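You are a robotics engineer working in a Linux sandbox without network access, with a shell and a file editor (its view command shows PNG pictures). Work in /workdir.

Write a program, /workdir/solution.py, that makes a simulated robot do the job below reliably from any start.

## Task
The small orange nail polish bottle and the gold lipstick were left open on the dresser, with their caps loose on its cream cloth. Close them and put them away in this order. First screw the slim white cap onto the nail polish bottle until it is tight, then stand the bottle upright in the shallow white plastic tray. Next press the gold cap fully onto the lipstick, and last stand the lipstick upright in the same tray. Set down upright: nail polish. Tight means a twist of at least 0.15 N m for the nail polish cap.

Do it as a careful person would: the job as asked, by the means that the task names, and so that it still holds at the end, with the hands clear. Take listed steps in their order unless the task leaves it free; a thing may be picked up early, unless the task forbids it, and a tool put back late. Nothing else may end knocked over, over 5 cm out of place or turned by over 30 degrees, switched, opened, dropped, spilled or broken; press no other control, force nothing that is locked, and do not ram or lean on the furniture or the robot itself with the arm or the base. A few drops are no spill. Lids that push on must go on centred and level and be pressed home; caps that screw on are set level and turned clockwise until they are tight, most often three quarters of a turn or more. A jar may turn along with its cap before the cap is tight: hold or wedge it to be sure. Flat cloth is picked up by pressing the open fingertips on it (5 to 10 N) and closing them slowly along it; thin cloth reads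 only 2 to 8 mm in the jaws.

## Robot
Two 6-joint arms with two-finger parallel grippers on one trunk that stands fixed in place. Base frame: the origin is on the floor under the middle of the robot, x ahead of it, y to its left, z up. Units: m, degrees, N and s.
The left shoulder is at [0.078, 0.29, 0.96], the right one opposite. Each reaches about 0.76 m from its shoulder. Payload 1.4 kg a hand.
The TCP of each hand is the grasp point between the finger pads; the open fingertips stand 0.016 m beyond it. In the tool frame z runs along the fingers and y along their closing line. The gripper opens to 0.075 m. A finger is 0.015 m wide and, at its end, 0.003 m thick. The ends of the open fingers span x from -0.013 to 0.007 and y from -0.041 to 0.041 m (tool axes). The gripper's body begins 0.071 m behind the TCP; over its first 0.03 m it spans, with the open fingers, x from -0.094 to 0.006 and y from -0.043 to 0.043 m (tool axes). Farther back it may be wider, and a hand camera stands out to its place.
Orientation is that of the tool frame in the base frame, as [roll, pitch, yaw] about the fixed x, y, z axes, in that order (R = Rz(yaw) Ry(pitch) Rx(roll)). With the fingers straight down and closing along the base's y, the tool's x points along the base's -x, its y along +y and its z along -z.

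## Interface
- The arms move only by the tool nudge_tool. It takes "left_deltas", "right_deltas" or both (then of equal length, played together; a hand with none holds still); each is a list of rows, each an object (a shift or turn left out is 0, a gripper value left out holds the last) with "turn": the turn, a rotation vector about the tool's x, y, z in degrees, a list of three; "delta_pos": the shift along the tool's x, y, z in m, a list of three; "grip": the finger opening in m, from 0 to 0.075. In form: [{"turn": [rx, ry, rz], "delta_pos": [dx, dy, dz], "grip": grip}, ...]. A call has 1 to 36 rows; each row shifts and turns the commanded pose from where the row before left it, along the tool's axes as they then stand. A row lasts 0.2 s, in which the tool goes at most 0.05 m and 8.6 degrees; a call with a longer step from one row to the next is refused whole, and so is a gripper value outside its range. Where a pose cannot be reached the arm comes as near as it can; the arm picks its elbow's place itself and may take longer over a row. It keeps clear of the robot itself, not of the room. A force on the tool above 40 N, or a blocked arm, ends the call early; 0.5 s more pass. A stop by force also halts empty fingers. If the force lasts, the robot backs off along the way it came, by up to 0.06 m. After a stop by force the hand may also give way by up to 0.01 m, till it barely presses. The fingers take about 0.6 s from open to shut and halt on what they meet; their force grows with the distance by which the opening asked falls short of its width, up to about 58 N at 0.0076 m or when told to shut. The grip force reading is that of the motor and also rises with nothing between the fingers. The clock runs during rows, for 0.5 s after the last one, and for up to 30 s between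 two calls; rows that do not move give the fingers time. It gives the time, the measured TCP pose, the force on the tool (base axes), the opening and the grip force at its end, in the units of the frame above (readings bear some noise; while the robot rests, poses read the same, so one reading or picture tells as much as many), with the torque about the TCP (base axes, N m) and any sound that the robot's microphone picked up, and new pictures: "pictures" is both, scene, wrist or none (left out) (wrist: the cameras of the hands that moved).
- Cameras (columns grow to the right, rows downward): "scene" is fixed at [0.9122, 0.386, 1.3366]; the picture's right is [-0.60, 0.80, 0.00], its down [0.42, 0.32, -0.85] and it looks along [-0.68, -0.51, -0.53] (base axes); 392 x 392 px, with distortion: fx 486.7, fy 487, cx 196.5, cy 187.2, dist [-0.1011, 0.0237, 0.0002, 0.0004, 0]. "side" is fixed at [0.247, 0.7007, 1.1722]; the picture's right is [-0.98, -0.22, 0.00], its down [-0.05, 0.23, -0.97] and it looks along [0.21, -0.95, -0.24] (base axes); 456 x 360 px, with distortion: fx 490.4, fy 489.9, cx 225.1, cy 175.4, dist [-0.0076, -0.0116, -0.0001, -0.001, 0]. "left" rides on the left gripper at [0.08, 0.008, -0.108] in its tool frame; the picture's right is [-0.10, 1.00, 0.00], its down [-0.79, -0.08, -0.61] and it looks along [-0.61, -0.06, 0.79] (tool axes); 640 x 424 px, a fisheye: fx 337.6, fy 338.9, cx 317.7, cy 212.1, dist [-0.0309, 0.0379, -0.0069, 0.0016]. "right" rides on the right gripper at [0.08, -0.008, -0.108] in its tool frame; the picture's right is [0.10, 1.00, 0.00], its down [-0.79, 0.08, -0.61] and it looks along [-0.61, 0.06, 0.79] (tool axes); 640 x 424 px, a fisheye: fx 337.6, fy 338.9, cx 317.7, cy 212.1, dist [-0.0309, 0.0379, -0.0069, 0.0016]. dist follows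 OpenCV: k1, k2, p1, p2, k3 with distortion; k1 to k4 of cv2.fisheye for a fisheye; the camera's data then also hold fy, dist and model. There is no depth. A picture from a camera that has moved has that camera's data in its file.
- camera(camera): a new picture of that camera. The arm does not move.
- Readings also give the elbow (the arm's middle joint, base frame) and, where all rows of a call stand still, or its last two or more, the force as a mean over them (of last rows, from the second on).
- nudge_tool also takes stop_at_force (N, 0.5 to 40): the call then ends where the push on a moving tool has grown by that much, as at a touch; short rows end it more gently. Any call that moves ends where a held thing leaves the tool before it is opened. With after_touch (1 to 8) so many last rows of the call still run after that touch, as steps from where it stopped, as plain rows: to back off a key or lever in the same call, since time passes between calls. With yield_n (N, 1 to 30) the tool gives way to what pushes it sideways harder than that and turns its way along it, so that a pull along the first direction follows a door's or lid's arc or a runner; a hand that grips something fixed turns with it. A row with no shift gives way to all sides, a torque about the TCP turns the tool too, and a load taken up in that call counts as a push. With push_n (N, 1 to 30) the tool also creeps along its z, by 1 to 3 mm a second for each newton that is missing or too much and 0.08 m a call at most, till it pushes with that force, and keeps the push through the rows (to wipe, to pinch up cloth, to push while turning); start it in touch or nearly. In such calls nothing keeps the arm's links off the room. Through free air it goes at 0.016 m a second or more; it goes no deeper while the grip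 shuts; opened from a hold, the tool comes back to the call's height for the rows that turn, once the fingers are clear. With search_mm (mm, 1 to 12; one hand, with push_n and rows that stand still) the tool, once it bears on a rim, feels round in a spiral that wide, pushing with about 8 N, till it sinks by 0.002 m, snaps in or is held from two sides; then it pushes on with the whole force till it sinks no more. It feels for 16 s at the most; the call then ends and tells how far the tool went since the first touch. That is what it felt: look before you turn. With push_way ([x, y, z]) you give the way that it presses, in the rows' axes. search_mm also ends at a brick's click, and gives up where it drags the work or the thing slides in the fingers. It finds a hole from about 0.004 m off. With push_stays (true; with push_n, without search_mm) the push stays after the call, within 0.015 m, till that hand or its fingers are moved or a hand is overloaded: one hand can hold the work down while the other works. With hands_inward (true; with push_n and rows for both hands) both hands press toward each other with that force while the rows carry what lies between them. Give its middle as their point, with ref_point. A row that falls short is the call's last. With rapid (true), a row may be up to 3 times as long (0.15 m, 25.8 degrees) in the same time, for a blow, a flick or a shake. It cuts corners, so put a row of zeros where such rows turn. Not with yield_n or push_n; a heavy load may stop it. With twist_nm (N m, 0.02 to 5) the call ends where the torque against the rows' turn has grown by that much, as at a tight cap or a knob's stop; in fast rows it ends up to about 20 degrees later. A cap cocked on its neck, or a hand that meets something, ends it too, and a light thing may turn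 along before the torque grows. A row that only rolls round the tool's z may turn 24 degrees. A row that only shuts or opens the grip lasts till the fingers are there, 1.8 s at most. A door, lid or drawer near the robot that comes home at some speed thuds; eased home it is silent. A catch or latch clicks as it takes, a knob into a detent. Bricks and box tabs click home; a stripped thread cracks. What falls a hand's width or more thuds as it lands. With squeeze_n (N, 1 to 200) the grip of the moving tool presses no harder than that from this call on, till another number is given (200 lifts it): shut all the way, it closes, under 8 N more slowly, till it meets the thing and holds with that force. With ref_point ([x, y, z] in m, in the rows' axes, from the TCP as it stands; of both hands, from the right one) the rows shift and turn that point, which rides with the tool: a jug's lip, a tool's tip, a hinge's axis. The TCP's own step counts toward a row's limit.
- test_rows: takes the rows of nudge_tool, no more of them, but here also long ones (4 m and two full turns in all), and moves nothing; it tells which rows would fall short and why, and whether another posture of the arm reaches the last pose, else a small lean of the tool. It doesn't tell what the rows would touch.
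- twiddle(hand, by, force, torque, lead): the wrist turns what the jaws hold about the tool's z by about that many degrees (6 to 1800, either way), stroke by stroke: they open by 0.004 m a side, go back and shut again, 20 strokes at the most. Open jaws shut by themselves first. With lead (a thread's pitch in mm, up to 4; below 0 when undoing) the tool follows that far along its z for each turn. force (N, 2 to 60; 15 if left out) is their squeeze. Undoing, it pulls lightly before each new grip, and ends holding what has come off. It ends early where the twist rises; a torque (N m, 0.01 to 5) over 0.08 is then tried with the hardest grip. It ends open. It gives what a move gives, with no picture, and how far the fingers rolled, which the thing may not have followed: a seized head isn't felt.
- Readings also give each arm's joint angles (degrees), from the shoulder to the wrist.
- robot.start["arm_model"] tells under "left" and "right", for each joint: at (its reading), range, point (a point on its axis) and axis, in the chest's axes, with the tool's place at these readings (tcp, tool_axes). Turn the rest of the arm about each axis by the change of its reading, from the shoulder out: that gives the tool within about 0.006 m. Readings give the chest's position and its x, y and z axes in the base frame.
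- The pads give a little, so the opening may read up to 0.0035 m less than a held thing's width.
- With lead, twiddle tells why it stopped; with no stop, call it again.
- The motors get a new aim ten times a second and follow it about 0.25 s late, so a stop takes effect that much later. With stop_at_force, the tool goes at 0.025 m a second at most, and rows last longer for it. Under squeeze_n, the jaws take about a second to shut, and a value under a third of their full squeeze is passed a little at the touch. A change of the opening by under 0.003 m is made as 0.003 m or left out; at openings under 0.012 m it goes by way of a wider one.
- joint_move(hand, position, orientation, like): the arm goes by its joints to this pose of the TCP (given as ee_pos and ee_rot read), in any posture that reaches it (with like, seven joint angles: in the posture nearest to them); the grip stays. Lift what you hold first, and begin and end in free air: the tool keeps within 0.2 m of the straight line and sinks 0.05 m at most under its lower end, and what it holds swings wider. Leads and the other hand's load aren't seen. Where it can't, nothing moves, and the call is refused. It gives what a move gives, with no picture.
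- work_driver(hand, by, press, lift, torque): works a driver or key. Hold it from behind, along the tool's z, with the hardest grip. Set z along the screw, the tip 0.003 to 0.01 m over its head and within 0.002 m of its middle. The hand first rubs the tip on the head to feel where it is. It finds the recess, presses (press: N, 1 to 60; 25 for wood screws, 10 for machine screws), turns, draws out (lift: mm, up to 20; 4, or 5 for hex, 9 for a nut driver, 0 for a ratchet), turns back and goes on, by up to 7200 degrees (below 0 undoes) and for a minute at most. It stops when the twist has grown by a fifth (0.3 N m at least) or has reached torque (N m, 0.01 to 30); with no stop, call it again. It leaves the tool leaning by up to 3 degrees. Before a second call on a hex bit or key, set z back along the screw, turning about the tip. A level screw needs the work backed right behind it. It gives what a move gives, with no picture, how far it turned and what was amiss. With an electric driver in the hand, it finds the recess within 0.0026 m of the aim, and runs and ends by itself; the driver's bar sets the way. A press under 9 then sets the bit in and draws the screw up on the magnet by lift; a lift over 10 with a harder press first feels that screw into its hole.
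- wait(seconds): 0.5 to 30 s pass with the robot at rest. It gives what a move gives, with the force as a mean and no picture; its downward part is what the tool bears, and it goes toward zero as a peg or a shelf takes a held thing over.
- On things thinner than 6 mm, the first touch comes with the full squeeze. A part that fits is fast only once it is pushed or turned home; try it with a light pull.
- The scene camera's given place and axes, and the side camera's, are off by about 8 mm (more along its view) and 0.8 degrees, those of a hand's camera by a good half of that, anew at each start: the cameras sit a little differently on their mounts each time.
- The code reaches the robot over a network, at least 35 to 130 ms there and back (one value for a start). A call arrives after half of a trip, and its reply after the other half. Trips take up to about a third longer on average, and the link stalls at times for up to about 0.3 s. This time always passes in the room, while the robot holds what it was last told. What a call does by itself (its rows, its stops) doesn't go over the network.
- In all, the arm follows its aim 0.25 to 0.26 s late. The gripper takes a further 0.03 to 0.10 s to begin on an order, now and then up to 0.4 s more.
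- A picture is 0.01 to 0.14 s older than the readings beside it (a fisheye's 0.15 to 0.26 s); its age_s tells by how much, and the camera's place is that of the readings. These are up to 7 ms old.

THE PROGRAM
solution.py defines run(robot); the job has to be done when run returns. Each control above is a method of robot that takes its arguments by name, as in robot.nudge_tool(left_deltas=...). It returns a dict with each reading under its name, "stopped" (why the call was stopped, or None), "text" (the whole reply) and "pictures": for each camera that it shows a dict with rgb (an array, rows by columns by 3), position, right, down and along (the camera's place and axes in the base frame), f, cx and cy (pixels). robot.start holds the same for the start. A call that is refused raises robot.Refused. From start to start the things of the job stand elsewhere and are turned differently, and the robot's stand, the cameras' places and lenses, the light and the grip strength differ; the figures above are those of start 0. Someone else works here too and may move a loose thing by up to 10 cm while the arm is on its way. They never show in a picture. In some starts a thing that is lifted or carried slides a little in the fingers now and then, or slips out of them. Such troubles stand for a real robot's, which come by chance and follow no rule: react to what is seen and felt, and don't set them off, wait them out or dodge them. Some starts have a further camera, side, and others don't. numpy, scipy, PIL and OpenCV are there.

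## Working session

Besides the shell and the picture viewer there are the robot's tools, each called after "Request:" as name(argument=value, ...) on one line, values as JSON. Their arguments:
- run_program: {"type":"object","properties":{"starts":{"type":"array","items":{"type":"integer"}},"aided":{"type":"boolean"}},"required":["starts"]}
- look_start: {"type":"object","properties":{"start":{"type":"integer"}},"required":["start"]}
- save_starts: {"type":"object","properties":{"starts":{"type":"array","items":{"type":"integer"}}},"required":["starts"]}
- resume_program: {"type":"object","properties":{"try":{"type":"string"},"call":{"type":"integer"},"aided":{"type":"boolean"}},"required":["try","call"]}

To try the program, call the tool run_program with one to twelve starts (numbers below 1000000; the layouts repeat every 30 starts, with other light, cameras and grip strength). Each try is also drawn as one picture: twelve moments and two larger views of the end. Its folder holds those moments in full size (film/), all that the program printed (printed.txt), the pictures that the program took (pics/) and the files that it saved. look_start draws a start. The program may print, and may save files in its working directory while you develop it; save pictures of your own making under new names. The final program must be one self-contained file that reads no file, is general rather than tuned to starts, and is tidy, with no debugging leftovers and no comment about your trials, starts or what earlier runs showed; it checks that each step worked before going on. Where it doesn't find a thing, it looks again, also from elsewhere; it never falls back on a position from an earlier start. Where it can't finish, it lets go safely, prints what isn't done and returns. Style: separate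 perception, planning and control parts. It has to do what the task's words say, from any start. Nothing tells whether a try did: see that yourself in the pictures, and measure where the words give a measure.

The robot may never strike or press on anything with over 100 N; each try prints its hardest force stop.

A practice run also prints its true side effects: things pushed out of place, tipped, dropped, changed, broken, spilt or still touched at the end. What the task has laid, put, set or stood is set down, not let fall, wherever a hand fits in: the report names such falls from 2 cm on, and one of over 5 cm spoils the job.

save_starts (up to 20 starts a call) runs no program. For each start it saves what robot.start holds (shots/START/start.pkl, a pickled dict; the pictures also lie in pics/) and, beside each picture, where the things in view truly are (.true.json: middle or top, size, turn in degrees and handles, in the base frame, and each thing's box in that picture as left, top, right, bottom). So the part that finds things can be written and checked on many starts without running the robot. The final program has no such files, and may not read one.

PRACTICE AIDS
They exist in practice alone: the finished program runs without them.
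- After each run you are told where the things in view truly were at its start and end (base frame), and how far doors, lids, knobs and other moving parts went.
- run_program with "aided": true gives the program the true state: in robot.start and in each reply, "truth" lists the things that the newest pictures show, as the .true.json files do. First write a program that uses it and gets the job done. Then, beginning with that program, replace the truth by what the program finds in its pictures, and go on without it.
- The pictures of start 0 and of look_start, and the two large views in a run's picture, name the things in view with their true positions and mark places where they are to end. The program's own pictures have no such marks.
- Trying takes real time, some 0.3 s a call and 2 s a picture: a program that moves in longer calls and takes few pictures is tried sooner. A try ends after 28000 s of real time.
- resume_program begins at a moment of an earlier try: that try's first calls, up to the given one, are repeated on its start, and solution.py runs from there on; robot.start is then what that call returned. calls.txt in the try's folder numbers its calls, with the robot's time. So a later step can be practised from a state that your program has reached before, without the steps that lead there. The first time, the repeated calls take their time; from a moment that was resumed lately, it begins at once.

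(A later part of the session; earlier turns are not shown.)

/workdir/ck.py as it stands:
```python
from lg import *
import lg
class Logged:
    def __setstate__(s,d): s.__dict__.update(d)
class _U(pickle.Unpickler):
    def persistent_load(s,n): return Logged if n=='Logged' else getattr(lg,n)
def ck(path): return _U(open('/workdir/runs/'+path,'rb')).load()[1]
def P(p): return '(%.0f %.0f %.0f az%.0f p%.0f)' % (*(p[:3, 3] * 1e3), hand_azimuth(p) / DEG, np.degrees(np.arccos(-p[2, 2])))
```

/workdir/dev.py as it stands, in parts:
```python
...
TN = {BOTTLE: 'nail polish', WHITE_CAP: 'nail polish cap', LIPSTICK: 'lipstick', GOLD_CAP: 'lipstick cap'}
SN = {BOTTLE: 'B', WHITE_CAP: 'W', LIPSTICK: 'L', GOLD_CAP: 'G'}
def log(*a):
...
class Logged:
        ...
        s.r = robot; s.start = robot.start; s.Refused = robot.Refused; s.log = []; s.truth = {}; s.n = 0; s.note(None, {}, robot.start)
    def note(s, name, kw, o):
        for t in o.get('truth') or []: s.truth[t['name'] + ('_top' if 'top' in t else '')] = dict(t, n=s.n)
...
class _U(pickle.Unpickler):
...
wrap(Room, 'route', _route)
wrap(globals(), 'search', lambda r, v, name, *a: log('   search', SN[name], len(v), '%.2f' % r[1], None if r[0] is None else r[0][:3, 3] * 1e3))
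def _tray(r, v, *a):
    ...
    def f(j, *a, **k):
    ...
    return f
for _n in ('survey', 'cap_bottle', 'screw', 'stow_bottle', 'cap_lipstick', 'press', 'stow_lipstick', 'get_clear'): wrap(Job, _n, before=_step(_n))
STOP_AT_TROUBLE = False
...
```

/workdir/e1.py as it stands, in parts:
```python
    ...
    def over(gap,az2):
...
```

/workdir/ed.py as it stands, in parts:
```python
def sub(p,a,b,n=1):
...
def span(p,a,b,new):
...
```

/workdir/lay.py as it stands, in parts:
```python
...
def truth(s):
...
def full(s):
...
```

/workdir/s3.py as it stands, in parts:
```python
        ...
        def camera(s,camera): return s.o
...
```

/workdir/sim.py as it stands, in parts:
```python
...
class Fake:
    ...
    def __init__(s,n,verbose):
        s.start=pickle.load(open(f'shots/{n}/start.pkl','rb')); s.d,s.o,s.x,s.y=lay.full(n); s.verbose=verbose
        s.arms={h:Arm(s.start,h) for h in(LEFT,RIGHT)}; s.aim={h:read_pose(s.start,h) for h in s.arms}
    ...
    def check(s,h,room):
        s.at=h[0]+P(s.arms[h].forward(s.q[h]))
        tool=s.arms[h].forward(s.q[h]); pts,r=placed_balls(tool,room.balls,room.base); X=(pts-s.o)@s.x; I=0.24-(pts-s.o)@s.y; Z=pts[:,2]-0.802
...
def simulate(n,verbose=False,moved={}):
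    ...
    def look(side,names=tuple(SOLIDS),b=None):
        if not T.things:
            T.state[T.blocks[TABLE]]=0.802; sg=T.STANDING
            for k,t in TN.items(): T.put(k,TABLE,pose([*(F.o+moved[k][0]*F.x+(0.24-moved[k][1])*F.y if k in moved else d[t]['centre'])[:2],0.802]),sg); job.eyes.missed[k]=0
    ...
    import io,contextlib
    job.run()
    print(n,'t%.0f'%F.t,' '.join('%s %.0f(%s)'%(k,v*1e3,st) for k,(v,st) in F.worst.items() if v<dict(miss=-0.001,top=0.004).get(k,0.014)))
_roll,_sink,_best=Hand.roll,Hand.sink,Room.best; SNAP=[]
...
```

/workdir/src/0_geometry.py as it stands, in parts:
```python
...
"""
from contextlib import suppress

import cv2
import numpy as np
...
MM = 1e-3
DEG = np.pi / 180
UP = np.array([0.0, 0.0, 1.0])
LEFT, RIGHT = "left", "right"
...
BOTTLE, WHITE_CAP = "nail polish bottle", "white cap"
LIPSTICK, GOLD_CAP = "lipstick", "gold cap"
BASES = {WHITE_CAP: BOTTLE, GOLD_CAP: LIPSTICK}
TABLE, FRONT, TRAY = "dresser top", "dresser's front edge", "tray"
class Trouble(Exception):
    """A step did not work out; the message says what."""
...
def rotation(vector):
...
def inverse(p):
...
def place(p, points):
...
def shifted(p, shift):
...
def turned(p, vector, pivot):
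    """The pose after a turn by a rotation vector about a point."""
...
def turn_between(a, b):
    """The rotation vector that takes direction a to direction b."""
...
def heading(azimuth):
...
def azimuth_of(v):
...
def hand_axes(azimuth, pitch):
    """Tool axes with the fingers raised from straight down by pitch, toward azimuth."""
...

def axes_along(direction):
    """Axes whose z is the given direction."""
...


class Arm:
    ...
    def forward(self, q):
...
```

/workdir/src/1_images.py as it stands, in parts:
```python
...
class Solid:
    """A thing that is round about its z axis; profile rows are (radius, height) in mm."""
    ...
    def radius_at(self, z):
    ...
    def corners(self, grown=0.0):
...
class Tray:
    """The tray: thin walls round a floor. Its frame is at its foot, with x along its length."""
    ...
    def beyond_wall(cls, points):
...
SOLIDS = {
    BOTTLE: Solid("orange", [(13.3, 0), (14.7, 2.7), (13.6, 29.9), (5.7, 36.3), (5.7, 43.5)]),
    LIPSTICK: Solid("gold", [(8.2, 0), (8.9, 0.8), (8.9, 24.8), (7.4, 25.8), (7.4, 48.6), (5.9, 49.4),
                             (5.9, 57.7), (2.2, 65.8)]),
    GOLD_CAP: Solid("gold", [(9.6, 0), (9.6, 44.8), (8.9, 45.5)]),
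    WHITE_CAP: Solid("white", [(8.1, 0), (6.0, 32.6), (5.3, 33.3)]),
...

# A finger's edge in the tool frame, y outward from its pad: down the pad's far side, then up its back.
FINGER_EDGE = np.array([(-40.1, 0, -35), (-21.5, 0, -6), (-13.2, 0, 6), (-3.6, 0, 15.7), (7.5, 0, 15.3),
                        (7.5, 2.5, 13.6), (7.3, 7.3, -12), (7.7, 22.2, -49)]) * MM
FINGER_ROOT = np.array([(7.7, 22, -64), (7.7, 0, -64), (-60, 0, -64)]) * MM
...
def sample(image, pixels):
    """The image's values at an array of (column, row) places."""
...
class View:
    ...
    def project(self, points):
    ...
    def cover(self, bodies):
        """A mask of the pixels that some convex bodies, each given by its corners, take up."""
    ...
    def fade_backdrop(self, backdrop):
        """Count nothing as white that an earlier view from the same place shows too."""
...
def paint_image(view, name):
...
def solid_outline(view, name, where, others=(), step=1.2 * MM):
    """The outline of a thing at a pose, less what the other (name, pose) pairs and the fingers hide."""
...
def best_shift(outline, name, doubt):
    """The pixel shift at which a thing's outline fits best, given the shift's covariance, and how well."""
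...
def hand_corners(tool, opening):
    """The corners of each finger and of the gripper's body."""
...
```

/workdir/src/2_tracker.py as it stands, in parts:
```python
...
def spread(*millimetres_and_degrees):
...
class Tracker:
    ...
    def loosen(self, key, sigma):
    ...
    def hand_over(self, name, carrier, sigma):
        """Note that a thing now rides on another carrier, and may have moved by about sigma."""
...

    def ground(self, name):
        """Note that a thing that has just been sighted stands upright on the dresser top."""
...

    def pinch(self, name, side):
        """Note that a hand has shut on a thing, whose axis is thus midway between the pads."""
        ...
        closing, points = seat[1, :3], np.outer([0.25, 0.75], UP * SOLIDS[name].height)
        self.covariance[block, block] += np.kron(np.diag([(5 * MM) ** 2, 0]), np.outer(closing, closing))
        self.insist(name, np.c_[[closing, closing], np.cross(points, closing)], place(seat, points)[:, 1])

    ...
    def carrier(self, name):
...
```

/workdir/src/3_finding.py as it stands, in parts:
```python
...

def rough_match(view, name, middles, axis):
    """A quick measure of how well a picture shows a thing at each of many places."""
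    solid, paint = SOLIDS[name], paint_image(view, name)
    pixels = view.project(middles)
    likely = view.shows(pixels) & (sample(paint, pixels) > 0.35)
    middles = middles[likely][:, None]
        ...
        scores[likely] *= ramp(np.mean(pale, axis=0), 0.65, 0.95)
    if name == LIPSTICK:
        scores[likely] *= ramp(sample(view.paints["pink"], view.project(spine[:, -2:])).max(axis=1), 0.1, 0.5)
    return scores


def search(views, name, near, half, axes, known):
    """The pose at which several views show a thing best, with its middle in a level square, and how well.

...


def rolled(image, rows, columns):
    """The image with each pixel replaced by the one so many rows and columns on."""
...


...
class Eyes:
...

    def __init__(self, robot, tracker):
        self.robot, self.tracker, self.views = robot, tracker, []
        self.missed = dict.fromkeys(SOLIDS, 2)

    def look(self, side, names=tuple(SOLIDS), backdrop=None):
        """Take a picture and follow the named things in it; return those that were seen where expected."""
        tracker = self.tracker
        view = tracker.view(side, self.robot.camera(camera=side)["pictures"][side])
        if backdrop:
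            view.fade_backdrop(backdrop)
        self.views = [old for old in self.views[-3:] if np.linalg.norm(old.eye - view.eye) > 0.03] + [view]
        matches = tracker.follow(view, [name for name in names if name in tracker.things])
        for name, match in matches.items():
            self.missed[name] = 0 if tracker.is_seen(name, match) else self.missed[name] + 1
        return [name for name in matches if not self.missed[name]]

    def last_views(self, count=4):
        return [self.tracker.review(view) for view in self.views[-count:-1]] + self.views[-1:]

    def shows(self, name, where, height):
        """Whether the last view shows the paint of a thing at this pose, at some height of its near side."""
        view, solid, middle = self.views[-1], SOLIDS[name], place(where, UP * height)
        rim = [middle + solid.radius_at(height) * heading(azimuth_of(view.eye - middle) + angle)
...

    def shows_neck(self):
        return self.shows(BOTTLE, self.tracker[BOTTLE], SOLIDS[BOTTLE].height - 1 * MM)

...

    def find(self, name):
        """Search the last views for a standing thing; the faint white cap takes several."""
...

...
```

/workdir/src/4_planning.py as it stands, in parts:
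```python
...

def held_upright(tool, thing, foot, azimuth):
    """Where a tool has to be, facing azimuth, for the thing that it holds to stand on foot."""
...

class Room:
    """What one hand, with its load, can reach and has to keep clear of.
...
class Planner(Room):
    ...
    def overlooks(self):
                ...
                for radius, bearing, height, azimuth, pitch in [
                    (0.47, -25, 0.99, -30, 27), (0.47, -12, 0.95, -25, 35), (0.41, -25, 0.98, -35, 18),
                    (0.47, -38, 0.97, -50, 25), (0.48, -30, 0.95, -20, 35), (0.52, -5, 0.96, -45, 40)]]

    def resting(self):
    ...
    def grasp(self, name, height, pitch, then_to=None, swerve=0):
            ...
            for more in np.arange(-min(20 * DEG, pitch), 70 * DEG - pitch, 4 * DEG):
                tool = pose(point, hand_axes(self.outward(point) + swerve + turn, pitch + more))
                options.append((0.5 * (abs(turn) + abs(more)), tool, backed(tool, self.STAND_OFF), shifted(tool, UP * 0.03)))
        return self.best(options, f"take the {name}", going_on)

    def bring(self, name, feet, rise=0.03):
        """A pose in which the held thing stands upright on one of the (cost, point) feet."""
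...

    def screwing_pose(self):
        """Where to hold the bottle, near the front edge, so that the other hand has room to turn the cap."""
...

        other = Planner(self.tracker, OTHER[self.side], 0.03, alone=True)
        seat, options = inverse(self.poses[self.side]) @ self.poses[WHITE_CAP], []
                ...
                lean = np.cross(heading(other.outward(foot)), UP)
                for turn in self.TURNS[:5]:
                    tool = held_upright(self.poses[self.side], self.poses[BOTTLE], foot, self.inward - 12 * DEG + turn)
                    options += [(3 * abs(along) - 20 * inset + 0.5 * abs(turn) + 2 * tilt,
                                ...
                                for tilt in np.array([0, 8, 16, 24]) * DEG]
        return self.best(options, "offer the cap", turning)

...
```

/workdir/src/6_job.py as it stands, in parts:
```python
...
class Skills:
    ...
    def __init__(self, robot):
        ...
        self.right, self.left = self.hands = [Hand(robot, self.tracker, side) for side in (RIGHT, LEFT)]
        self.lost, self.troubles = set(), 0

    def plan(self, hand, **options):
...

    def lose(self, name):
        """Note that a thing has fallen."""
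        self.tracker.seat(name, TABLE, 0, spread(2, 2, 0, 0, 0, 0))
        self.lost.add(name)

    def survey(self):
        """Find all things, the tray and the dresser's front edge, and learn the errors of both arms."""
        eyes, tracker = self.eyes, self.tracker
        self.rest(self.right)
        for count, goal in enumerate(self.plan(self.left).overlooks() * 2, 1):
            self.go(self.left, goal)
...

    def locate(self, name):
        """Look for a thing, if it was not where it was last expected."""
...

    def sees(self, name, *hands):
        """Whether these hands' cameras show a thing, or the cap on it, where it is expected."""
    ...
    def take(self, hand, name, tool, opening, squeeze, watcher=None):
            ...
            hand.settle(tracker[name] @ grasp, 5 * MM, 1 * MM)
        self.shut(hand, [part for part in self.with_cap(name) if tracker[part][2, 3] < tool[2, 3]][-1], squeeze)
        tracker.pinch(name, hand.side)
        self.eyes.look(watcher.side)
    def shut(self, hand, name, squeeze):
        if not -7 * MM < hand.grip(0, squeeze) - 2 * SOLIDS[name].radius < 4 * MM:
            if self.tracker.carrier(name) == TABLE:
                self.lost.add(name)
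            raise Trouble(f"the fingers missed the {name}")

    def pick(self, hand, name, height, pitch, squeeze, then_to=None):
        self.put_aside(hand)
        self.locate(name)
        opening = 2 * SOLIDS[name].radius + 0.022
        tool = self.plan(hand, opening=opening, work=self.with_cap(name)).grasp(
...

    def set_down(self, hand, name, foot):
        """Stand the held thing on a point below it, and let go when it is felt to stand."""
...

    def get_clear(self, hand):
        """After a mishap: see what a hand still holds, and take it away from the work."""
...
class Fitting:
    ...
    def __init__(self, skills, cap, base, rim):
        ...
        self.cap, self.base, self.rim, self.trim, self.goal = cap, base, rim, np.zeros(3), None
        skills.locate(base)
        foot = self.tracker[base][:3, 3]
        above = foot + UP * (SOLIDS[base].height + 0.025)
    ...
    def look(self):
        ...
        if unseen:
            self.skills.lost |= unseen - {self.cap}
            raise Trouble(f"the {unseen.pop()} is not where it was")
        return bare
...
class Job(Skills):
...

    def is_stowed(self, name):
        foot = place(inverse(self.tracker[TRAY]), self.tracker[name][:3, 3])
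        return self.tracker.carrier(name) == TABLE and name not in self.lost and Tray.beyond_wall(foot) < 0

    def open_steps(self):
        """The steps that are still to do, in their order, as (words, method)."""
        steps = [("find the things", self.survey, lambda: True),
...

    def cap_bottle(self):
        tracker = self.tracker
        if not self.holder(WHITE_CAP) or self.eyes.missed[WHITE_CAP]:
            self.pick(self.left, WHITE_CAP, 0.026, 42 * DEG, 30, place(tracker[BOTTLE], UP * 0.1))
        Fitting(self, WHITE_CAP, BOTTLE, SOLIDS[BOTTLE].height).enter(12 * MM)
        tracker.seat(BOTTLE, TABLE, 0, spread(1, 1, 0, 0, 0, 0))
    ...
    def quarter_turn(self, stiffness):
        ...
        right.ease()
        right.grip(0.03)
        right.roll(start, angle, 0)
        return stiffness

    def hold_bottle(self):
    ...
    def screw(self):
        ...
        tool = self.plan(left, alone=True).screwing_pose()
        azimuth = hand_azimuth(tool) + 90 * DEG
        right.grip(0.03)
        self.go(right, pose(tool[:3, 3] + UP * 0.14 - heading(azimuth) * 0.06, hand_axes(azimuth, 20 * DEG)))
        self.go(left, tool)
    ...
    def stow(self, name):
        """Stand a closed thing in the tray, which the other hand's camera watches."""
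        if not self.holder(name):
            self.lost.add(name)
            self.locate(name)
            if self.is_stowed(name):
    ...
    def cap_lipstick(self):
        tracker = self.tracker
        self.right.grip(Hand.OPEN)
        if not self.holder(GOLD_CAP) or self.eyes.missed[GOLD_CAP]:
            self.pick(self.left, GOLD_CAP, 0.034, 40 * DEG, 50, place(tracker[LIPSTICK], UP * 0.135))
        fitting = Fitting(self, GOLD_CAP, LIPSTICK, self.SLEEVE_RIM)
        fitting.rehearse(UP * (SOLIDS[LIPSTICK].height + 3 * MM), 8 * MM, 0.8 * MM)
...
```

```bash
cd /workdir && cat > /tmp/e.py <<'EOF'
import sys; sys.path.insert(0,'/workdir')
from ed import *
sub('p','''(0.41, -25, 0.98, -35, 18),
                    (0.47, -38, 0.97, -50, 25), ''','''(0.47, -38, 0.97, -50, 25),
                    (0.41, -25, 0.98, -35, 18), ''')
span('p','    def screwing_pose(','        other = Planner(','''    def turning(self, cap, azimuth):
        """The cost, and the hand's azimuth at the start, of quarter turns of a cap that a hand facing azimuth offers."""
        def cost(start):
            return 3 * self.effort(*(down_the_axis(cap, height, start - roll * DEG)
                                     for height, roll in ((0.025, 90), (0.025, 60), (0.025, 30), (0.06, 0))))

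        return min((cost(azimuth + start) + 0.5 * start, azimuth + start) for start in np.array([90, 105, 120]) * DEG)

    def screwing_pose(self):
        """Where to hold the bottle, near the front edge, so that the other hand has room to turn the cap."""
''')
sub('p','''"offer the cap", turning)''','''"offer the cap", lambda tool: other.turning(tool @ seat, hand_azimuth(tool))[0])''')
sub('p','''cost(azimuth + start) + 0.5 * start, azimuth + start) for start in np.array([90, 105, 120]) * DEG)''','''cost(start) + 0.1 * k, start) for k, start in enumerate(azimuth + np.array([90, 105, 120]) * DEG))''')
sub('p','for turn in self.TURNS[:5]:\n                    tool = held_upright','for turn in self.TURNS[:7]:\n                    tool = held_upright')
sub('j','''        azimuth = hand_azimuth(tool) + 90 * DEG
        right.grip(0.03)
''','''        right.grip(0.03)
        cap = tool @ inverse(left.pose) @ tracker[WHITE_CAP]
        azimuth = self.plan(right, alone=True).turning(cap, hand_azimuth(tool))[1]
''')
# sim: random layouts and arm errors
sub('sim.py',"s.start=pickle.load(open(f'shots/{n}/start.pkl','rb')); s.d,s.o,s.x,s.y=lay.full(n); s.verbose=verbose",
"s.start=pickle.load(open(f'shots/{n%30}/start.pkl','rb')); s.d,s.o,s.x,s.y=lay.full(n) if n<1000 else lay.rand(n); s.verbose=verbose; s.off={h:lay.offsets(n,h) for h in(LEFT,RIGHT)}")
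sub('sim.py',"s.arms[h].forward(s.q[h])","s.arms[h].forward(s.q[h]+s.off[h])",0)
sub('sim.py',"T.state[T.blocks[TABLE]]=0.802; sg","T.state[T.blocks[LEFT,'joints']]=F.off[LEFT]; T.state[T.blocks[RIGHT,'joints']]=F.off[RIGHT]; T.state[T.blocks[TABLE]]=0.802; sg")
sub('sim.py',"    job.run()\n","    job.PATIENCE=1\n    with contextlib.redirect_stdout(io.StringIO()) as so: job.run()\n    print(so.getvalue().replace('Done.\\n',''),end='')\n")
open('lay.py','a').write('''
def offsets(n,h):
    if n<30: return np.zeros(6)
    r=np.random.default_rng([n,len(h)]); a=r.normal()*3
    return np.radians(np.array([0,0.2,-0.25,1,0,0])*a+r.normal(size=6)*[0.8,0.6,0.6,0,1.2,2.5])
def rand(n):
    r=np.random.default_rng(n); U=r.uniform; az=np.radians(U(-54,-35)); y=-np.array([np.cos(az),np.sin(az),0]); x=np.cross(y,[0,0,1])
    o=np.array([U(0.41,0.51),U(-0.01,0.16),0])-0.24*y-0.2*x; f=lambda a,b:dict(centre=o+a*x+(0.24-b)*y); yaw=np.degrees(np.arctan2(x[1],x[0]))
    d={'nail polish':f(U(.155,.225),U(.038,.098)),'lipstick':f(U(.135,.215),U(.13,.19)),'pod tray':dict(f(U(-.02,.045),U(.07,.09)),yaw=yaw+U(-9,9)),'nail polish cap':f(.34,.065),'lipstick cap':f(.34,.165)}
    return d,o,x,y
''')
EOF
python3 /tmp/e.py && export OMP_NUM_THREADS=1 && python3 - <<'EOF'
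from ck import *
import time
job=ck('029_start148/ck_54.pkl'); T=job.tracker; t=time.time(); p=job.plan(job.left,alone=True).screwing_pose(); print(P(p),time.time()-t, job.plan(job.right,opening=.03,alone=True).turning(p@inverse(T[LEFT])@T[WHITE_CAP],hand_azimuth(p)))
EOF
(timeout 560 python3 sim.py $(seq 1000 2 1059) > /tmp/s0.txt 2>&1 & timeout 560 python3 sim.py $(seq 1001 2 1059) > /tmp/s1.txt 2>&1; wait); cat /tmp/s0.txt /tmp/s1.txt | grep -v -E '^[0-9]+ t[0-9]+ $' | cut -c1-200; cat /tmp/s?.txt | grep -c -E '^[0-9]+ t'
```

```text
(334 -41 875 az-91 p85) 3.628283739089966 (np.float64(0.15957938914995706), np.float64(0.25195339932795857))
   cap_lipstick:ltake take the gold cap (704 -13 836 az-26 p60) x340 in165 crowd 1.64 [16.2 16.7  3.8  7.6 -0.3  0.9 19.1  5. ] 1.0s
1008 t223 top -2(cap_lipstick:ltake l(704 -12 836 az-26 p60))
1010 t221 flow -3(survey:rrest r(309 -141 1027 az4 p7))
   cap_lipstick:ltake take the gold cap (702 1 836 az-25 p60) x340 in165 crowd 1.64 [16.1 16.6  4.9  7.6 -0.3  0.9 18.9  5. ] 1.0s
1012 t220 top -2(cap_lipstick:ltake l(703 1 836 az-25 p60))
1014 t222 flow -7(cap_lipstick:rlook l(564 -20 926 az-32 p53)) tray 9(cap_lipstick:rlook l(561 -19 861 az-32 p52))
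1016 t219 flow -11(survey:rrest r(317 -226 1019 az1 p3))
1022 t223 flow 10(stow_lipstick:lbrin l(598 -56 883 az-34 p56))
1024 t218 flow -9(cap_lipstick:rlook l(514 -126 925 az-43 p53)) tray 9(cap_lipstick:rlook l(513 -124 861 az-43 p52))
   screw:lhold hold the bottle (495 31 817 az-68 p85) x171 in82 crowd 1.73 [ 4.1  7.6  1.9 -0.3  5.1 11.2] 0.1s
1028 t246 flow -10(cap_lipstick:rlook l(581 -36 925 az-33 p53))
   screw:lhold hold the bottle (469 57 817 az-64 p85) x197 in91 crowd 0.40 [1.9 6.8 3.8 0.4 3.2 9.3] 0.1s
1030 t223 hand 13(stow_bottle:rtake r(280 -51 924 az49 p0))
1036 t216 tray 6(cap_lipstick:rlook l(554 -51 861 az-35 p56))
1038 t223 flow 4(cap_lipstick:rlook l(528 -84 926 az-39 p53))
1042 t219 flow 13(cap_lipstick:rlook l(546 -45 926 az-35 p53))
   cap_lipstick:ltake take the gold cap (706 -55 836 az-29 p68) x340 in165 crowd 14.44 [14.1 14.3  4.4  5.9 -2.8  0.9 18.   4. ] 1.5s
1044 t221 top -23(cap_lipstick:ltake l(706 -55 836 az-29 p68))
1046 t222 flow 11(survey:rrest r(310 -242 1028 az1 p2))
1048 t220 hand 13(stow_bottle:rtake l(319 -32 881 az-88 p85))
1050 t223 flow 12(cap_lipstick:rlook l(569 28 894 az-28 p52))
1052 t218 flow 9(cap_lipstick:rlook l(527 -96 926 az-40 p53))
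1054 t222 flow -3(cap_lipstick:rlook l(558 -106 926 az-39 p57)) tray 0(cap_lipstick:rlook l(556 -105 861 az-39 p56))
   screw:lhold hold the bottle (485 23 817 az-81 p85) x201 in78 crowd 12.81 [ 1.8  5.9  3.6 -2.6  3.5 13.5] 0.1s
   screw:lhold hold the bottle (452 15 817 az-81 p85) x175 in55 crowd 0.59 [ 3.2  7.7  2.5  0.2  4.4 11.8] 0.1s
1001 t218 flow 5(cap_lipstick:rlook l(504 -129 922 az-44 p49))
   cap_lipstick:ltake take the gold cap (715 -7 836 az-25 p64) x340 in165 crowd 6.50 [14.3 14.7  2.7  6.1 -1.5  0.9 18.8  3.9] 1.5s
1005 t220 top -12(cap_lipstick:ltake l(715 -6 836 az-25 p64))
1009 t222 flow 13(cap_lipstick:rlook l(530 -143 922 az-43 p53))
   screw:lhold hold the bottle (467 -26 817 az-94 p85) x166 in39 crowd 0.51 [ 4.4  8.8  0.3  0.7  5.3 13.7] 0.1s
1011 t220 tray 9(screw:rlook l(466 -26 817 az-94 p85))
1013 t221 flow 10(cap_lipstick:rlook l(517 -35 927 az-36 p53))
1015 t218 tray 14(cap_lipstick:rlook l(534 -48 861 az-36 p52))
1017 t226 flow 9(cap_lipstick:rlook l(610 30 926 az-26 p53))
1021 t224 flow -1(survey:rrest r(276 -171 1025 az2 p3))
1025 t227 flow 13(cap_lipstick:rlook l(598 -99 916 az-37 p52))
   cap_lipstick:ltake take the gold cap (709 7 836 az-24 p60) x340 in165 crowd 1.63 [16.8 17.   6.   7.8 -0.3  1.  19.2  5.8] 1.0s
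1029 t224 top -2(cap_lipstick:ltake l(708 7 836 az-24 p60))
1035 t225 flow -10(cap_lipstick:rlook l(525 -56 926 az-37 p53)) tray 9(cap_lipstick:rlook l(522 -54 861 az-37 p52))
1037 t221 flow 0(survey:rrest r(293 -169 1023 az5 p2))
1041 t225 flow -4(cap_lipstick:rlook l(583 10 926 az-29 p53))
   screw:lhold hold the bottle (500 63 817 az-67 p85) x198 in77 crowd 0.48 [ 2.7  6.9  4.   0.3  3.7 11.4] 0.1s
1049 t222 flow 14(cap_lipstick:rlook l(553 -13 927 az-32 p53)) tray 13(cap_lipstick:rlook l(551 -12 862 az-32 p52))
1051 t218 flow 10(cap_lipstick:rlook l(544 -101 921 az-40 p48))
   screw:lhold hold the bottle (484 57 817 az-67 p85) x168 in80 crowd 1.07 [ 3.1  7.9  1.1 -0.   4.3 10.6] 0.1s
1053 t249 flow 12(cap_lipstick:rlook l(551 -4 927 az-32 p53))
1057 t221 flow 8(stow_lipstick:lbrin l(577 -92 883 az-37 p52))
67
```

```bash
cd /workdir && export OMP_NUM_THREADS=1 && python3 - <<'EOF'
from ck import *
import lay
R=[]
for n in range(30):
    d,o,x,y=lay.full(n); c=np.array(d['lipstick cap']['centre'])[:2]; l=np.array(d['lipstick']['centre'])
    R.append((round(np.linalg.norm(c-[.078,.29]),3),round(np.linalg.norm(c-[.078,-.29]),3),n,round((l-o)@x,3),round(0.24-(l-o)@y,3)))
print([tuple(map(float,r[:3])) for r in sorted(R)]); print(sorted([(float(r[3]),float(r[4]),r[2]) for r in R])[:12])
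EOF
```

```text
[(0.585, 0.717, 22.0), (0.586, 0.67, 28.0), (0.595, 0.703, 7.0), (0.596, 0.713, 11.0), (0.599, 0.696, 25.0), (0.607, 0.71, 9.0), (0.612, 0.698, 4.0), (0.616, 0.68, 10.0), (0.618, 0.652, 20.0), (0.622, 0.69, 16.0), (0.624, 0.675, 24.0), (0.627, 0.734, 27.0), (0.63, 0.687, 29.0), (0.63, 0.734, 15.0), (0.633, 0.761, 2.0), (0.634, 0.647, 17.0), (0.638, 0.699, 19.0), (0.64, 0.673, 13.0), (0.641, 0.684, 0.0), (0.641, 0.704, 8.0), (0.644, 0.664, 5.0), (0.644, 0.691, 18.0), (0.647, 0.653, 1.0), (0.658, 0.741, 23.0), (0.66, 0.681, 14.0), (0.663, 0.64, 3.0), (0.664, 0.666, 6.0), (0.666, 0.648, 26.0), (0.668, 0.757, 21.0), (0.673, 0.64, 12.0)]
[(0.139, 0.163, 25), (0.153, 0.133, 23), (0.158, 0.16, 2), (0.171, 0.158, 18), (0.173, 0.158, 7), (0.178, 0.16, 8), (0.179, 0.157, 22), (0.19, 0.16, 5), (0.191, 0.162, 10), (0.199, 0.183, 21), (0.199, 0.184, 16), (0.199, 0.184, 28)]
```

```bash
cd /workdir && export OMP_NUM_THREADS=1 && cat > r1.py <<'EOF'
from ck import *
job=ck(sys.argv[1]); T=job.tracker
mid=place(inverse(T[FRONT]),T[TRAY][:3,3])[1]; r=0.0096
tips=np.vstack(hand_corners(pose(),2*r+0.012)[:2])
for lab,along,inset in (('tray',0,0.085),('front',0.15,0.06),('lip',0.19,0.16),('wcap',0.33,0.065),('gcap',0.33,0.165)):
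  c=place(T[FRONT],[inset,mid+along,r])
  for h in(LEFT,RIGHT):
    p=Planner(T,h); s=''
    for a in range(-180,180,30):
        az=p.inward+a*DEG; best={}
        for flip in(0,1):
          for lean in range(-30,61,10):
            for side in(0,-12,12,-24,24):
                if flip in best: break
                R=rotation(heading(az)*side*DEG)@hand_axes(az+flip*np.pi,lean*DEG); t=pose(c,R); low=place(t,tips)[:,2].min()-(c[2]-r); b=max(0,-low/-R[2,2])
                if b<0.0125 and p.reaches(backed(t,b),shifted(backed(t,b),UP*0.04)): best[flip]=lean
        s+=' %4s/%-3s'%(best.get(0,'.'),best.get(1,'.'))
    print('%-5s %s r%.2f'%(lab,h[0],np.linalg.norm((c-p.base)[:2])),s)
EOF
echo "                 " $(for a in $(seq -180 30 150); do printf "%-8s_" $a; done); python3 r1.py 029_start150/ck_11.pkl; python3 r1.py 029_start152/$(ls runs/029_start152 | grep ck_ | sort -t_ -k2 -n | sed -n 6p)
```

```text
                  -180 _-150 _-120 _-90 _-60 _-30 _0 _30 _60 _90 _120 _150 _
tray  l r0.53     ./20     ./0    -30/0    -20/-30    0/.     10/.     20/.      0/.      0/-30  -30/-20    ./0      ./10 
tray  r r0.37   -30/-30    ./-20    ./-10    ./-10    ./-20  -30/-30  -30/-30  -20/.    -10/.    -10/.    -20/.    -30/-30
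front l r0.51     ./10     ./10     ./0    -30/-30  -20/-30    0/.     10/.     10/.      0/.    -30/-30  -30/-20    ./0  
front r r0.51   -30/-30    ./0      ./10     ./10     ./0    -30/-10  -30/-30    0/.     10/.     10/.      0/.    -10/-30
lip   l r0.61     ./30     ./30     ./30     0/.      ./0     30/.     30/.     30/.     30/.      ./0      0/.      ./30 
lip   r r0.57   -30/0      ./20     ./30     ./20     ./20   -30/0      0/-30   20/.     30/.     20/.     20/.      0/-30
wcap  l r0.57     ./20     ./30     ./20   -30/0      0/0      0/.     20/.     30/.     20/.      0/-30    0/0      ./0  
wcap  r r0.69     ./.      ./.      ./60     ./60     ./.      ./.      ./.      ./.     60/.     60/.      ./.      ./.  
gcap  l r0.66     ./50     ./50     ./60     ./.      ./.      ./.     50/.     50/.     60/.      ./.      ./.      ./.  
gcap  r r0.71     ./.      ./.      ./60     ./60     ./.      ./.      ./.      ./.     60/.     60/.      ./.      ./.  
tray  l r0.50     ./10     ./0    -30/-10  -30/-30  -10/-30    0/.     10/.      0/.    -10/-30  -30/-30  -30/-10    ./0  
tray  r r0.47   -30/-30    ./-10    ./0      ./0      ./-10  -30/-30  -30/-30  -10/.      0/.      0/.    -10/.    -30/-30
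front l r0.49     ./10     ./0      ./0    -30/-30  -30/-30    0/.     10/.      0/.      0/.    -30/-30  -30/-30    ./0  
front r r0.61     0/.      ./30     ./30     ./30     ./30     0/.      ./0     30/.     30/.     30/.     30/.      ./0  
lip   l r0.60     ./30     ./30     ./30     0/0      0/0     30/.     30/.     30/.     30/.      0/0      0/0      ./30 
lip   r r0.68     ./.      ./60     ./50     ./50     ./.      ./.      ./.     60/.     50/.     50/.      ./.      ./.  
wcap  l r0.57     ./20     ./30     ./20   -30/0      0/0      0/-30   20/.     30/.     20/.      0/-30    0/0    -30/0  
wcap  r r0.79     ./.      ./.      ./.      ./.      ./.      ./.      ./.      ./.      ./.      ./.      ./.      ./.  
gcap  l r0.66     ./50     ./50     ./50     ./.      ./.      ./.     50/.     50/.     50/.      ./.      ./.      ./.  
gcap  r r0.81     ./.      ./.      ./.      ./.      ./.      ./.      ./.      ./.      ./.      ./.      ./.      ./.  
```

```bash
cd /workdir && rm -rf src_v2 && cp -r src src_v2 && cat > /tmp/e.py <<'EOF'
import sys; sys.path.insert(0,'/workdir')
from ed import *
sub('i','''}

# A finger's edge''','''}
CAPPED_LIPSTICK = Solid("gold", [(8.9, 0), (8.9, 25.8), (9.6, 26.3), (9.6, 71.8)])

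# A finger's edge''')
span('t','    def ground(','    def pinch(','''    def floor_at(self, point):
        """The height of the cloth, or of the tray's floor, under a point."""
        in_tray = TRAY in self.things and Tray.beyond_wall(place(inverse(self[TRAY]), point)) < 0
        return self.table_height + Tray.FLOOR * in_tray

    def ground(self, name):
        """Note that a thing that has just been sighted stands upright on the floor under it."""
        height = self.floor_at(self.middle(name)) - self.table_height
        self.insist(name, np.eye(6)[2:3], self.things[name][1][2:3, 3] - height)
        self.seat(name, TABLE, height, np.zeros(6))

''')
sub('f','''def rough_match(view, name, middles, axis):
    """A quick measure of how well a picture shows a thing at each of many places."""
    solid, paint = SOLIDS[name], paint_image(view, name)
    pixels = view.project(middles)
''','''def rough_match(view, name, solid, middles, axis):
    """A quick measure of how well a picture shows a thing at each of many places."""
    paint, pixels = paint_image(view, name), view.project(middles)
''')
sub('f','    if name == LIPSTICK:\n        scores','    if solid is SOLIDS[LIPSTICK]:\n        scores')
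span('f','def search(','def rolled(','''def fine_match(view, parts, known):
    """How well a view shows some (name, pose) pairs, one number each; none if the first is much hidden."""
    matches = []
    for name, where in parts:
        others = known + [part for part in parts if part[0] != name]
        outline, share = solid_outline(view, name, where, others, 2 * MM)
        if share > (0.75 if len(parts) == 1 else 0.3):
            matches.append(best_shift(outline, name, 3 * np.eye(2))[1])
        elif not matches:
            break
    return matches


def search(views, name, riders, near, half, axes, known):
    """The pose at which several views show a thing best, resting on a level square, and how well.

    riders and known list (name, pose) pairs: of its cap in its own frame, and of the things that it is not to be
    taken for. In a single view, whose tilt may be some degrees off, the thing's size tells how far away it is.
    """
    solid, peaks = CAPPED_LIPSTICK if name == LIPSTICK and riders else SOLIDS[name], []
    bodies = [place(there, SOLIDS[other].corners(1 * MM)) for other, there in known if other in SOLIDS]
    frees, floor = [1 - view.cover(bodies) for view in views], grid(pose(near), half, 3 * MM)
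    for axis in axes:
        middles = floor + UP * (axis[2] * solid.height / 2 + np.hypot(*axis[:2]) * solid.radius)
        scores = [rough_match(view, name, solid, middles, axis) * sample(free, view.project(middles))
                  for view, free in zip(views, frees)]
        total = sum(cv2.dilate(score, np.ones((3, 3))) for score in scores) + 0.2 * sum(scores)
        tops = (total == cv2.dilate(total, np.ones((9, 9)))) & (total > 0.3)
        peaks += [(score, middle, axis) for score, middle in zip(total[tops], middles[tops])]
    best, eye = (None, 0), views[-1].eye
    for _, peak, axis in sorted(peaks, key=lambda peak: -peak[0])[:8 + len(axes) // 2]:
        for middle in eye + np.outer(1.07 ** np.arange(-4, 5) if len(views) == 1 else 1, peak - eye):
            where = pose(middle - axis * solid.height / 2, axes_along(axis) @ rotation(UP * azimuth_of(axis)))
            parts = [(name, where)] + [(rider, where @ seat) for rider, seat in riders]
            around = grid(pose(middle), 4 * MM, 2 * MM)
            scores = [(np.mean(matches) + rough_match(view, name, solid, around, axis).max()) / 2
                      for view in views if (matches := fine_match(view, parts, known))]
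            if len(scores) >= min(2, len(views)):
                best = max(best, (where, np.mean(scores)), key=lambda entry: entry[1])
    return best


def tilted_axes(*tilts):
    """Directions all round, about ten degrees apart, at these angles (degrees) from the upright."""
    return [UP * np.cos(tilt) + heading(azimuth) * np.sin(tilt) for tilt in np.array(tilts) * DEG
            for azimuth in np.linspace(0, 2 * np.pi, max(1, round(36 * np.sin(tilt))), endpoint=False)]


''')
span('f','    def __init__(self, robot, tracker):','    def last_views','''    def __init__(self, robot, tracker):
        self.robot, self.tracker, self.views = robot, tracker, []
        self.missed, self.lost = dict.fromkeys(SOLIDS, 2), set()

    def look(self, side, names=tuple(SOLIDS), backdrop=None):
        """Take a picture and follow the named things in it; return those that were seen where expected."""
        tracker = self.tracker
        view = tracker.view(side, self.robot.camera(camera=side)["pictures"][side])
        if backdrop:
            view.fade_backdrop(backdrop)
        self.views = [old for old in self.views[-3:] if np.linalg.norm(old.eye - view.eye) > 0.03] + [view]
        matches = tracker.follow(view, [name for name in tracker.solids if name in names and not self.is_lost(name)])
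        for name, match in matches.items():
            self.missed[name] = 0 if tracker.is_seen(name, match) else self.missed[name] + 1
        return [name for name in matches if not self.missed[name]]

    def is_lost(self, name):
        return name in self.lost or self.tracker.carrier(name) in self.lost

''')
span('f','        view, solid, middle = self.views[-1]','    def shows_neck','''        view, solid = self.views[-1], SOLIDS[name]
        near_side = azimuth_of(place(inverse(where), view.eye)) + np.array([-40, 0, 40]) * DEG
        rim = place(where, [UP * height + solid.radius_at(height) * heading(angle) for angle in near_side])
        return sample(view.paints[solid.paint], view.project(rim)).max() > 0.6

''')
span('f','    def find(self, name):','    def note(','''    def find(self, name, tilts=(0,)):
        """Search the last views for a thing; it takes several if that is the faint white cap or may be tilted."""
        tracker, several = self.tracker, name == WHITE_CAP or len(tilts) > 1
        views, load = self.last_views(3 if several else 1), tracker.load(name)
        if several and len(views) < 2:
            return
        known = [(other, tracker[other]) for other in tracker.things
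                 if other not in (FRONT, name, *load) and not self.missed.get(other) and not self.is_lost(other)]
        riders = [(cap, inverse(tracker[name]) @ tracker[cap]) for cap in load]
        where, score = search(views, name, riders, *self.whereabouts(name, 0.18), tilted_axes(*tilts), known)
        if score > self.FOUND:
            if is_upright(where):
                tracker.sight(name, views[-1].side, where, spread(12, 12, 12, 0.1, 0.1, 0.1) / len(views))
                tracker.ground(name)
            else:
                tracker.sight(name, views[-1].side, where, spread(3, 4, 4, 8, 2 + 12 * where[2, 2], 0.1))
            tracker.follow(views[-1], [name, *load])
            self.missed[name] = 0
            self.lost.discard(name)

''')
sub('g','''def axes_along(''','''def is_upright(thing):
    return thing[2, 2] > np.cos(15 * DEG)


def axes_along(''')
span('p','def held_upright(','class Room','''def held_upright(tool, thing, foot, azimuth, axis=UP):
    """Where a tool has to be, facing azimuth, for the thing that it holds to stand on foot (or to take another axis)."""
    tool = turned(tool, turn_between(thing[:3, 2], axis), thing[:3, 3])
    return shifted(turned(tool, UP * (azimuth - hand_azimuth(tool)), thing[:3, 3]), foot - thing[:3, 3])


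def can_stand_up(tool, thing):
    """Whether a hand that holds a thing so is neither on its back nor pointing up once the thing is upright."""
    return max(thing[:3, 2] @ tool[:3, [0, 2]]) < 0.1


''')
sub('p','''                tool = pose(point, hand_axes(self.outward(point) + swerve + turn, pitch + more))
                options.append((0.5 * (abs(turn) + abs(more)), tool, backed(tool, self.STAND_OFF), shifted(tool, UP * 0.03)))
''','''                for short in (0, 0.005):
                    tool = backed(pose(point, hand_axes(self.outward(point) + swerve + turn, pitch + more)), short)
                    options.append((0.5 * (abs(turn) + abs(more)) + 100 * short,
                                    tool, backed(tool, self.STAND_OFF), shifted(tool, UP * 0.03)))
''')
sub('p','''    def bring(self''','''    def fallen_grasp(self, name, opening):
        """A pose that takes a fallen thing with the fingertips, best such that the hand can stand it up."""
        thing, options = self.poses[name], []
        point, along = place(thing, UP * 0.018), azimuth_of(thing[:3, 2])
        floor = self.tracker.floor_at(point)
        for turn, pitch, lean in product(np.array([0, -25, 25, 180, 155, 205]) * DEG,
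                                         np.arange(-30, 61, 10) * DEG, self.TURNS[:5]):
            tool = pose(point, rotation(heading(along) * lean) @ hand_axes(along + turn, pitch))
            short = max(0, (np.vstack(hand_corners(tool, opening))[:, 2].min() - floor) / tool[2, 2])
            if short < 0.0125:
                tool = backed(tool, short)
                cost = 2 * abs(np.sin(turn)) + 2 * abs(lean) + 0.3 * abs(pitch + 20 * DEG) - can_stand_up(tool, thing)
                options.append((cost, shifted(tool, UP * 0.006), tool, shifted(backed(tool, self.STAND_OFF), UP * 0.015)))
        return shifted(self.best(options, f"take the fallen {name}"), -UP * 0.006)

    def lay(self, name):
        """A pose in which the held thing lies on the cloth, along the front edge, where a hand can stand it up."""
        thing, options = self.poses[name], []
        for (cost, foot), turn in product(self.cloth_feet(0.085), np.array([-90, -75, -60, 90, 105, 120]) * DEG):
            tool = held_upright(self.poses[self.side], thing @ pose(UP * 0.018), foot + UP * SOLIDS[name].radius,
                                self.inward + turn, thing[:3, 2] * [1, 1, 0])
            options.append((cost + abs(np.cos(turn - 15 * DEG)), shifted(tool, UP * 0.01), tool, shifted(tool, UP * 0.04)))
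        return shifted(self.best(options, f"lay the {name} down"), -UP * 0.01)

    def bring(self''')
sub('g','from contextlib import suppress\n','from contextlib import suppress\nfrom itertools import product\n')
sub('j','''        self.lost, self.troubles = set(), 0
''','''        self.troubles = 0
''')
span('j','    def lose(','    def survey(','''    def lose(self, name):
        """Note that a thing has to be looked for anew."""
        self.tracker.seat(name, TABLE, 0, spread(2, 2, 0, 0, 0, 0))
        self.eyes.lost.add(name)

    def whole(self, name):
        """The thing itself, or the base that it sits on."""
        return BASES[name] if self.tracker.carrier(name) in SOLIDS else name

''')
span('j','    def locate(','    def sees(','''    def look_for(self, name):
        """Search for a lost thing, which may have fallen over: with the left hand, then over the tray with the right."""
        eyes, tray = self.eyes, self.tracker[TRAY][:3, 3]
        eyes.views = []
        for hand in (self.left, self.right):
            self.rest(self.other(hand))
            planner = self.plan(hand)
            for goal in planner.overlooks() if hand is self.left else planner.views_down(tray):
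                self.go(hand, goal)
                eyes.look(hand.side)
                eyes.find(name, (0, 90) if name == WHITE_CAP else (0, 25, 45, 65, 90))
                if name not in eyes.lost:
                    return
        raise Trouble(f"cannot find the {name}")

    def stand_up(self, name):
        """Stand a fallen thing on the cloth; if it lies the wrong way for that, lay it down better."""
        tracker, choices = self.tracker, []
        part = GOLD_CAP if GOLD_CAP in self.with_cap(name) else name
        opening = 2 * SOLIDS[part].radius + 0.014
        for hand in self.hands:
            self.put_aside(hand)
            with suppress(Trouble):
                planner = self.plan(hand, opening=opening, work=self.with_cap(name), alone=True)
                tool = planner.fallen_grasp(part, opening)
                cost = planner.crowding(tool) + 2 * abs(tool[2, 1]) - can_stand_up(tool, tracker[name])
                choices.append((cost + 0.2 * (hand is self.right), hand, tool))
        if not choices:
            raise Trouble(f"the fallen {name} is out of reach")
        _, hand, tool = min(choices, key=lambda choice: choice[0])
        self.rest(self.other(hand))
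        self.take(hand, name, tool, opening, 40)
        hand.lift(0.045)
        self.put_aside(hand)

    def locate(self, name):
        """Look for a thing if it is lost, and stand it up if it has fallen over."""
        for _ in range(4):
            if name in self.eyes.lost:
                self.look_for(name)
            if is_upright(self.tracker[name]):
                return
            self.stand_up(name)
        raise Trouble(f"the {name} does not stand")

''')
sub('j','''                self.lost.add(name)
                raise Trouble(f"the {name} is not where it was")''','''                self.lose(self.whole(name))
                raise Trouble(f"the {name} is not where it was")''')
sub('j','''        self.shut(hand, [part for part in self.with_cap(name) if tracker[part][2, 3] < tool[2, 3]][-1], squeeze)
        tracker.pinch(name, hand.side)''','''        self.shut(hand, [part for part in self.with_cap(name) if (inverse(tracker[part]) @ tool)[2, 3] > 0][-1], squeeze)
        tracker.pinch(name, hand.side)''')
sub('t','''        self.covariance[block, block] += np.kron(np.diag([(5 * MM) ** 2, 0]), np.outer(closing, closing))
''','''        for motion in (np.r_[closing, 0, 0, 0] * 5 * MM, np.r_[0, 0, 0, np.cross(UP, closing)] * closing[2]):
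            self.covariance[block, block] += np.outer(motion, motion)
''')
sub('j','''            if self.tracker.carrier(name) == TABLE:
                self.lost.add(name)
''','''            if not self.holder(name):
                self.lose(self.whole(name))
''')
span('j','    def set_down(','    def get_clear(','''    def touch_down(self, hand, tool):
        """Lower the hand to a pose, and on until its load is felt to rest."""
        hand.settle(shifted(tool, UP * 0.012), 5 * MM, 1.5 * MM, 2)
        goal = hand.pose
        for fall in (0.015, 0.004, 0.004, 0.004):
            goal = shifted(goal, -UP * fall)
            hand.sink(goal, fall, lift_first=False)
            if hand.pose[2, 3] - goal[2, 3] > 3 * MM:
                return
        raise Trouble(f"the {hand.side} hand's load finds nothing to rest on")

    def set_down(self, hand, name, foot):
        """Stand the held thing on a point below it, and let go."""
        tracker = self.tracker
        self.touch_down(hand, held_upright(hand.pose, tracker[name], foot, hand_azimuth(hand.pose)))
        tracker.seat(name, TABLE, foot[2] - tracker.table_height, spread(2, 2, 0, 0, 0, 0))
        tracker.loosen(name, spread(0, 0, 1.5, 0, 0, 0))
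        self.release(hand)
        self.confirm(name, hand, self.other(hand))

    def lay_down(self, hand, name):
        tool = self.plan(hand).lay(name)
        self.go(hand, shifted(tool, UP * 0.03))
        self.touch_down(hand, tool)
        self.tracker.hand_over(name, TABLE, spread(3, 3, 1, 3, 3, 0))
        self.release(hand)

    def put_aside(self, hand):
        """Put what a hand holds on the cloth, upright if its grip allows that."""
        for name in self.tracker.load(hand.side)[:1]:
            if can_stand_up(hand.pose, self.tracker[name]):
                self.set_down(hand, name, self.hover(hand, name, self.plan(hand).cloth_feet(0.06), 0.025))
            else:
                self.lay_down(hand, name)

''')
sub('j','''        skills.locate(base)
''','')
sub('j','''            self.skills.lost |= unseen - {self.cap}
''','''            self.eyes.lost |= unseen - {self.cap}
''')
sub('j','name not in self.lost and Tray','name not in self.eyes.lost and Tray')
span('j','    def is_stowed(','    def open_steps(','''    def is_stowed(self, name):
        tracker = self.tracker
        stands = tracker.carrier(name) == TABLE and name not in self.eyes.lost and is_upright(tracker[name])
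        return stands and tracker.floor_at(tracker.middle(name)) > tracker.table_height

''')
span('j','    def cap_bottle(','        Fitting(self, WHITE_CAP','''    def fetch_cap(self, cap, height, squeeze, rise):
        """Have a cap's base standing free and the cap in the left hand, which is to go this high over the base."""
        base = BASES[cap]
        if self.holder(base) or self.eyes.missed[cap]:
            self.put_aside(self.left)
        self.locate(base)
        if not self.holder(cap):
            self.pick(self.left, cap, height, 41 * DEG, squeeze, place(self.tracker[base], UP * rise))

    def cap_bottle(self):
        tracker = self.tracker
        self.fetch_cap(WHITE_CAP, 0.026, 30, 0.1)
''')
span('j','''        tracker = self.tracker
        self.right.grip(Hand.OPEN)''','        fitting = Fitting(self, GOLD_CAP','''        self.right.grip(Hand.OPEN)
        self.fetch_cap(GOLD_CAP, 0.034, 50, 0.135)
''')
sub('j','''            self.lost.add(name)
            self.locate(name)
''','''            self.locate(name)
''')
sub('dev.py',"lambda r, v, name, *a: log('   search', SN[name], len(v), '%.2f' % r[1], None if r[0] is None else r[0][:3, 3] * 1e3)","lambda r, v, name, *a: log('   search', SN[name], len(v), '%.2f' % r[1], None if r[0] is None else (place(r[0], UP * SOLIDS[name].height / 2) * 1e3).round(), None if r[0] is None else 'az%.0f tilt%.0f' % (azimuth_of(r[0][:3, 2]) / DEG, np.arccos(min(1, r[0][2, 2])) / DEG), 'true', [R.truth.get(TN[name], {}).get(k) for k in ('centre', 'tilt', 'n')])")
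sub('dev.py',"'stow_lipstick', 'get_clear')","'stow_lipstick', 'get_clear', 'stand_up')")
EOF
python3 /tmp/e.py; grep -n 'self\.lost' src/6_job.py; python3 - <<'EOF'
import json,glob
f=sorted(glob.glob('/workdir/runs/028_start143/pics/*.true.json'))
print(len(f))
import pickle
L=pickle.load(open('/workdir/runs/028_start143/log.pkl','rb'))
print([t for t in L[242][3]['truth'] if 'lipstick' in t['name']])
EOF
```

```text
0
[{'name': 'lipstick', 'centre': [0.481, 0.031, 0.811], 'size': [0.019, 0.019, 0.066], 'yaw': -119.0, 'tilt': 90, 'foot_top_z': [0.8, 0.822]}, {'name': 'lipstick cap', 'centre': [0.465, 0.039, 0.811], 'size': [0.02, 0.02, 0.046], 'yaw': -117.0, 'tilt': 90, 'foot_top_z': [0.799, 0.824]}]
```

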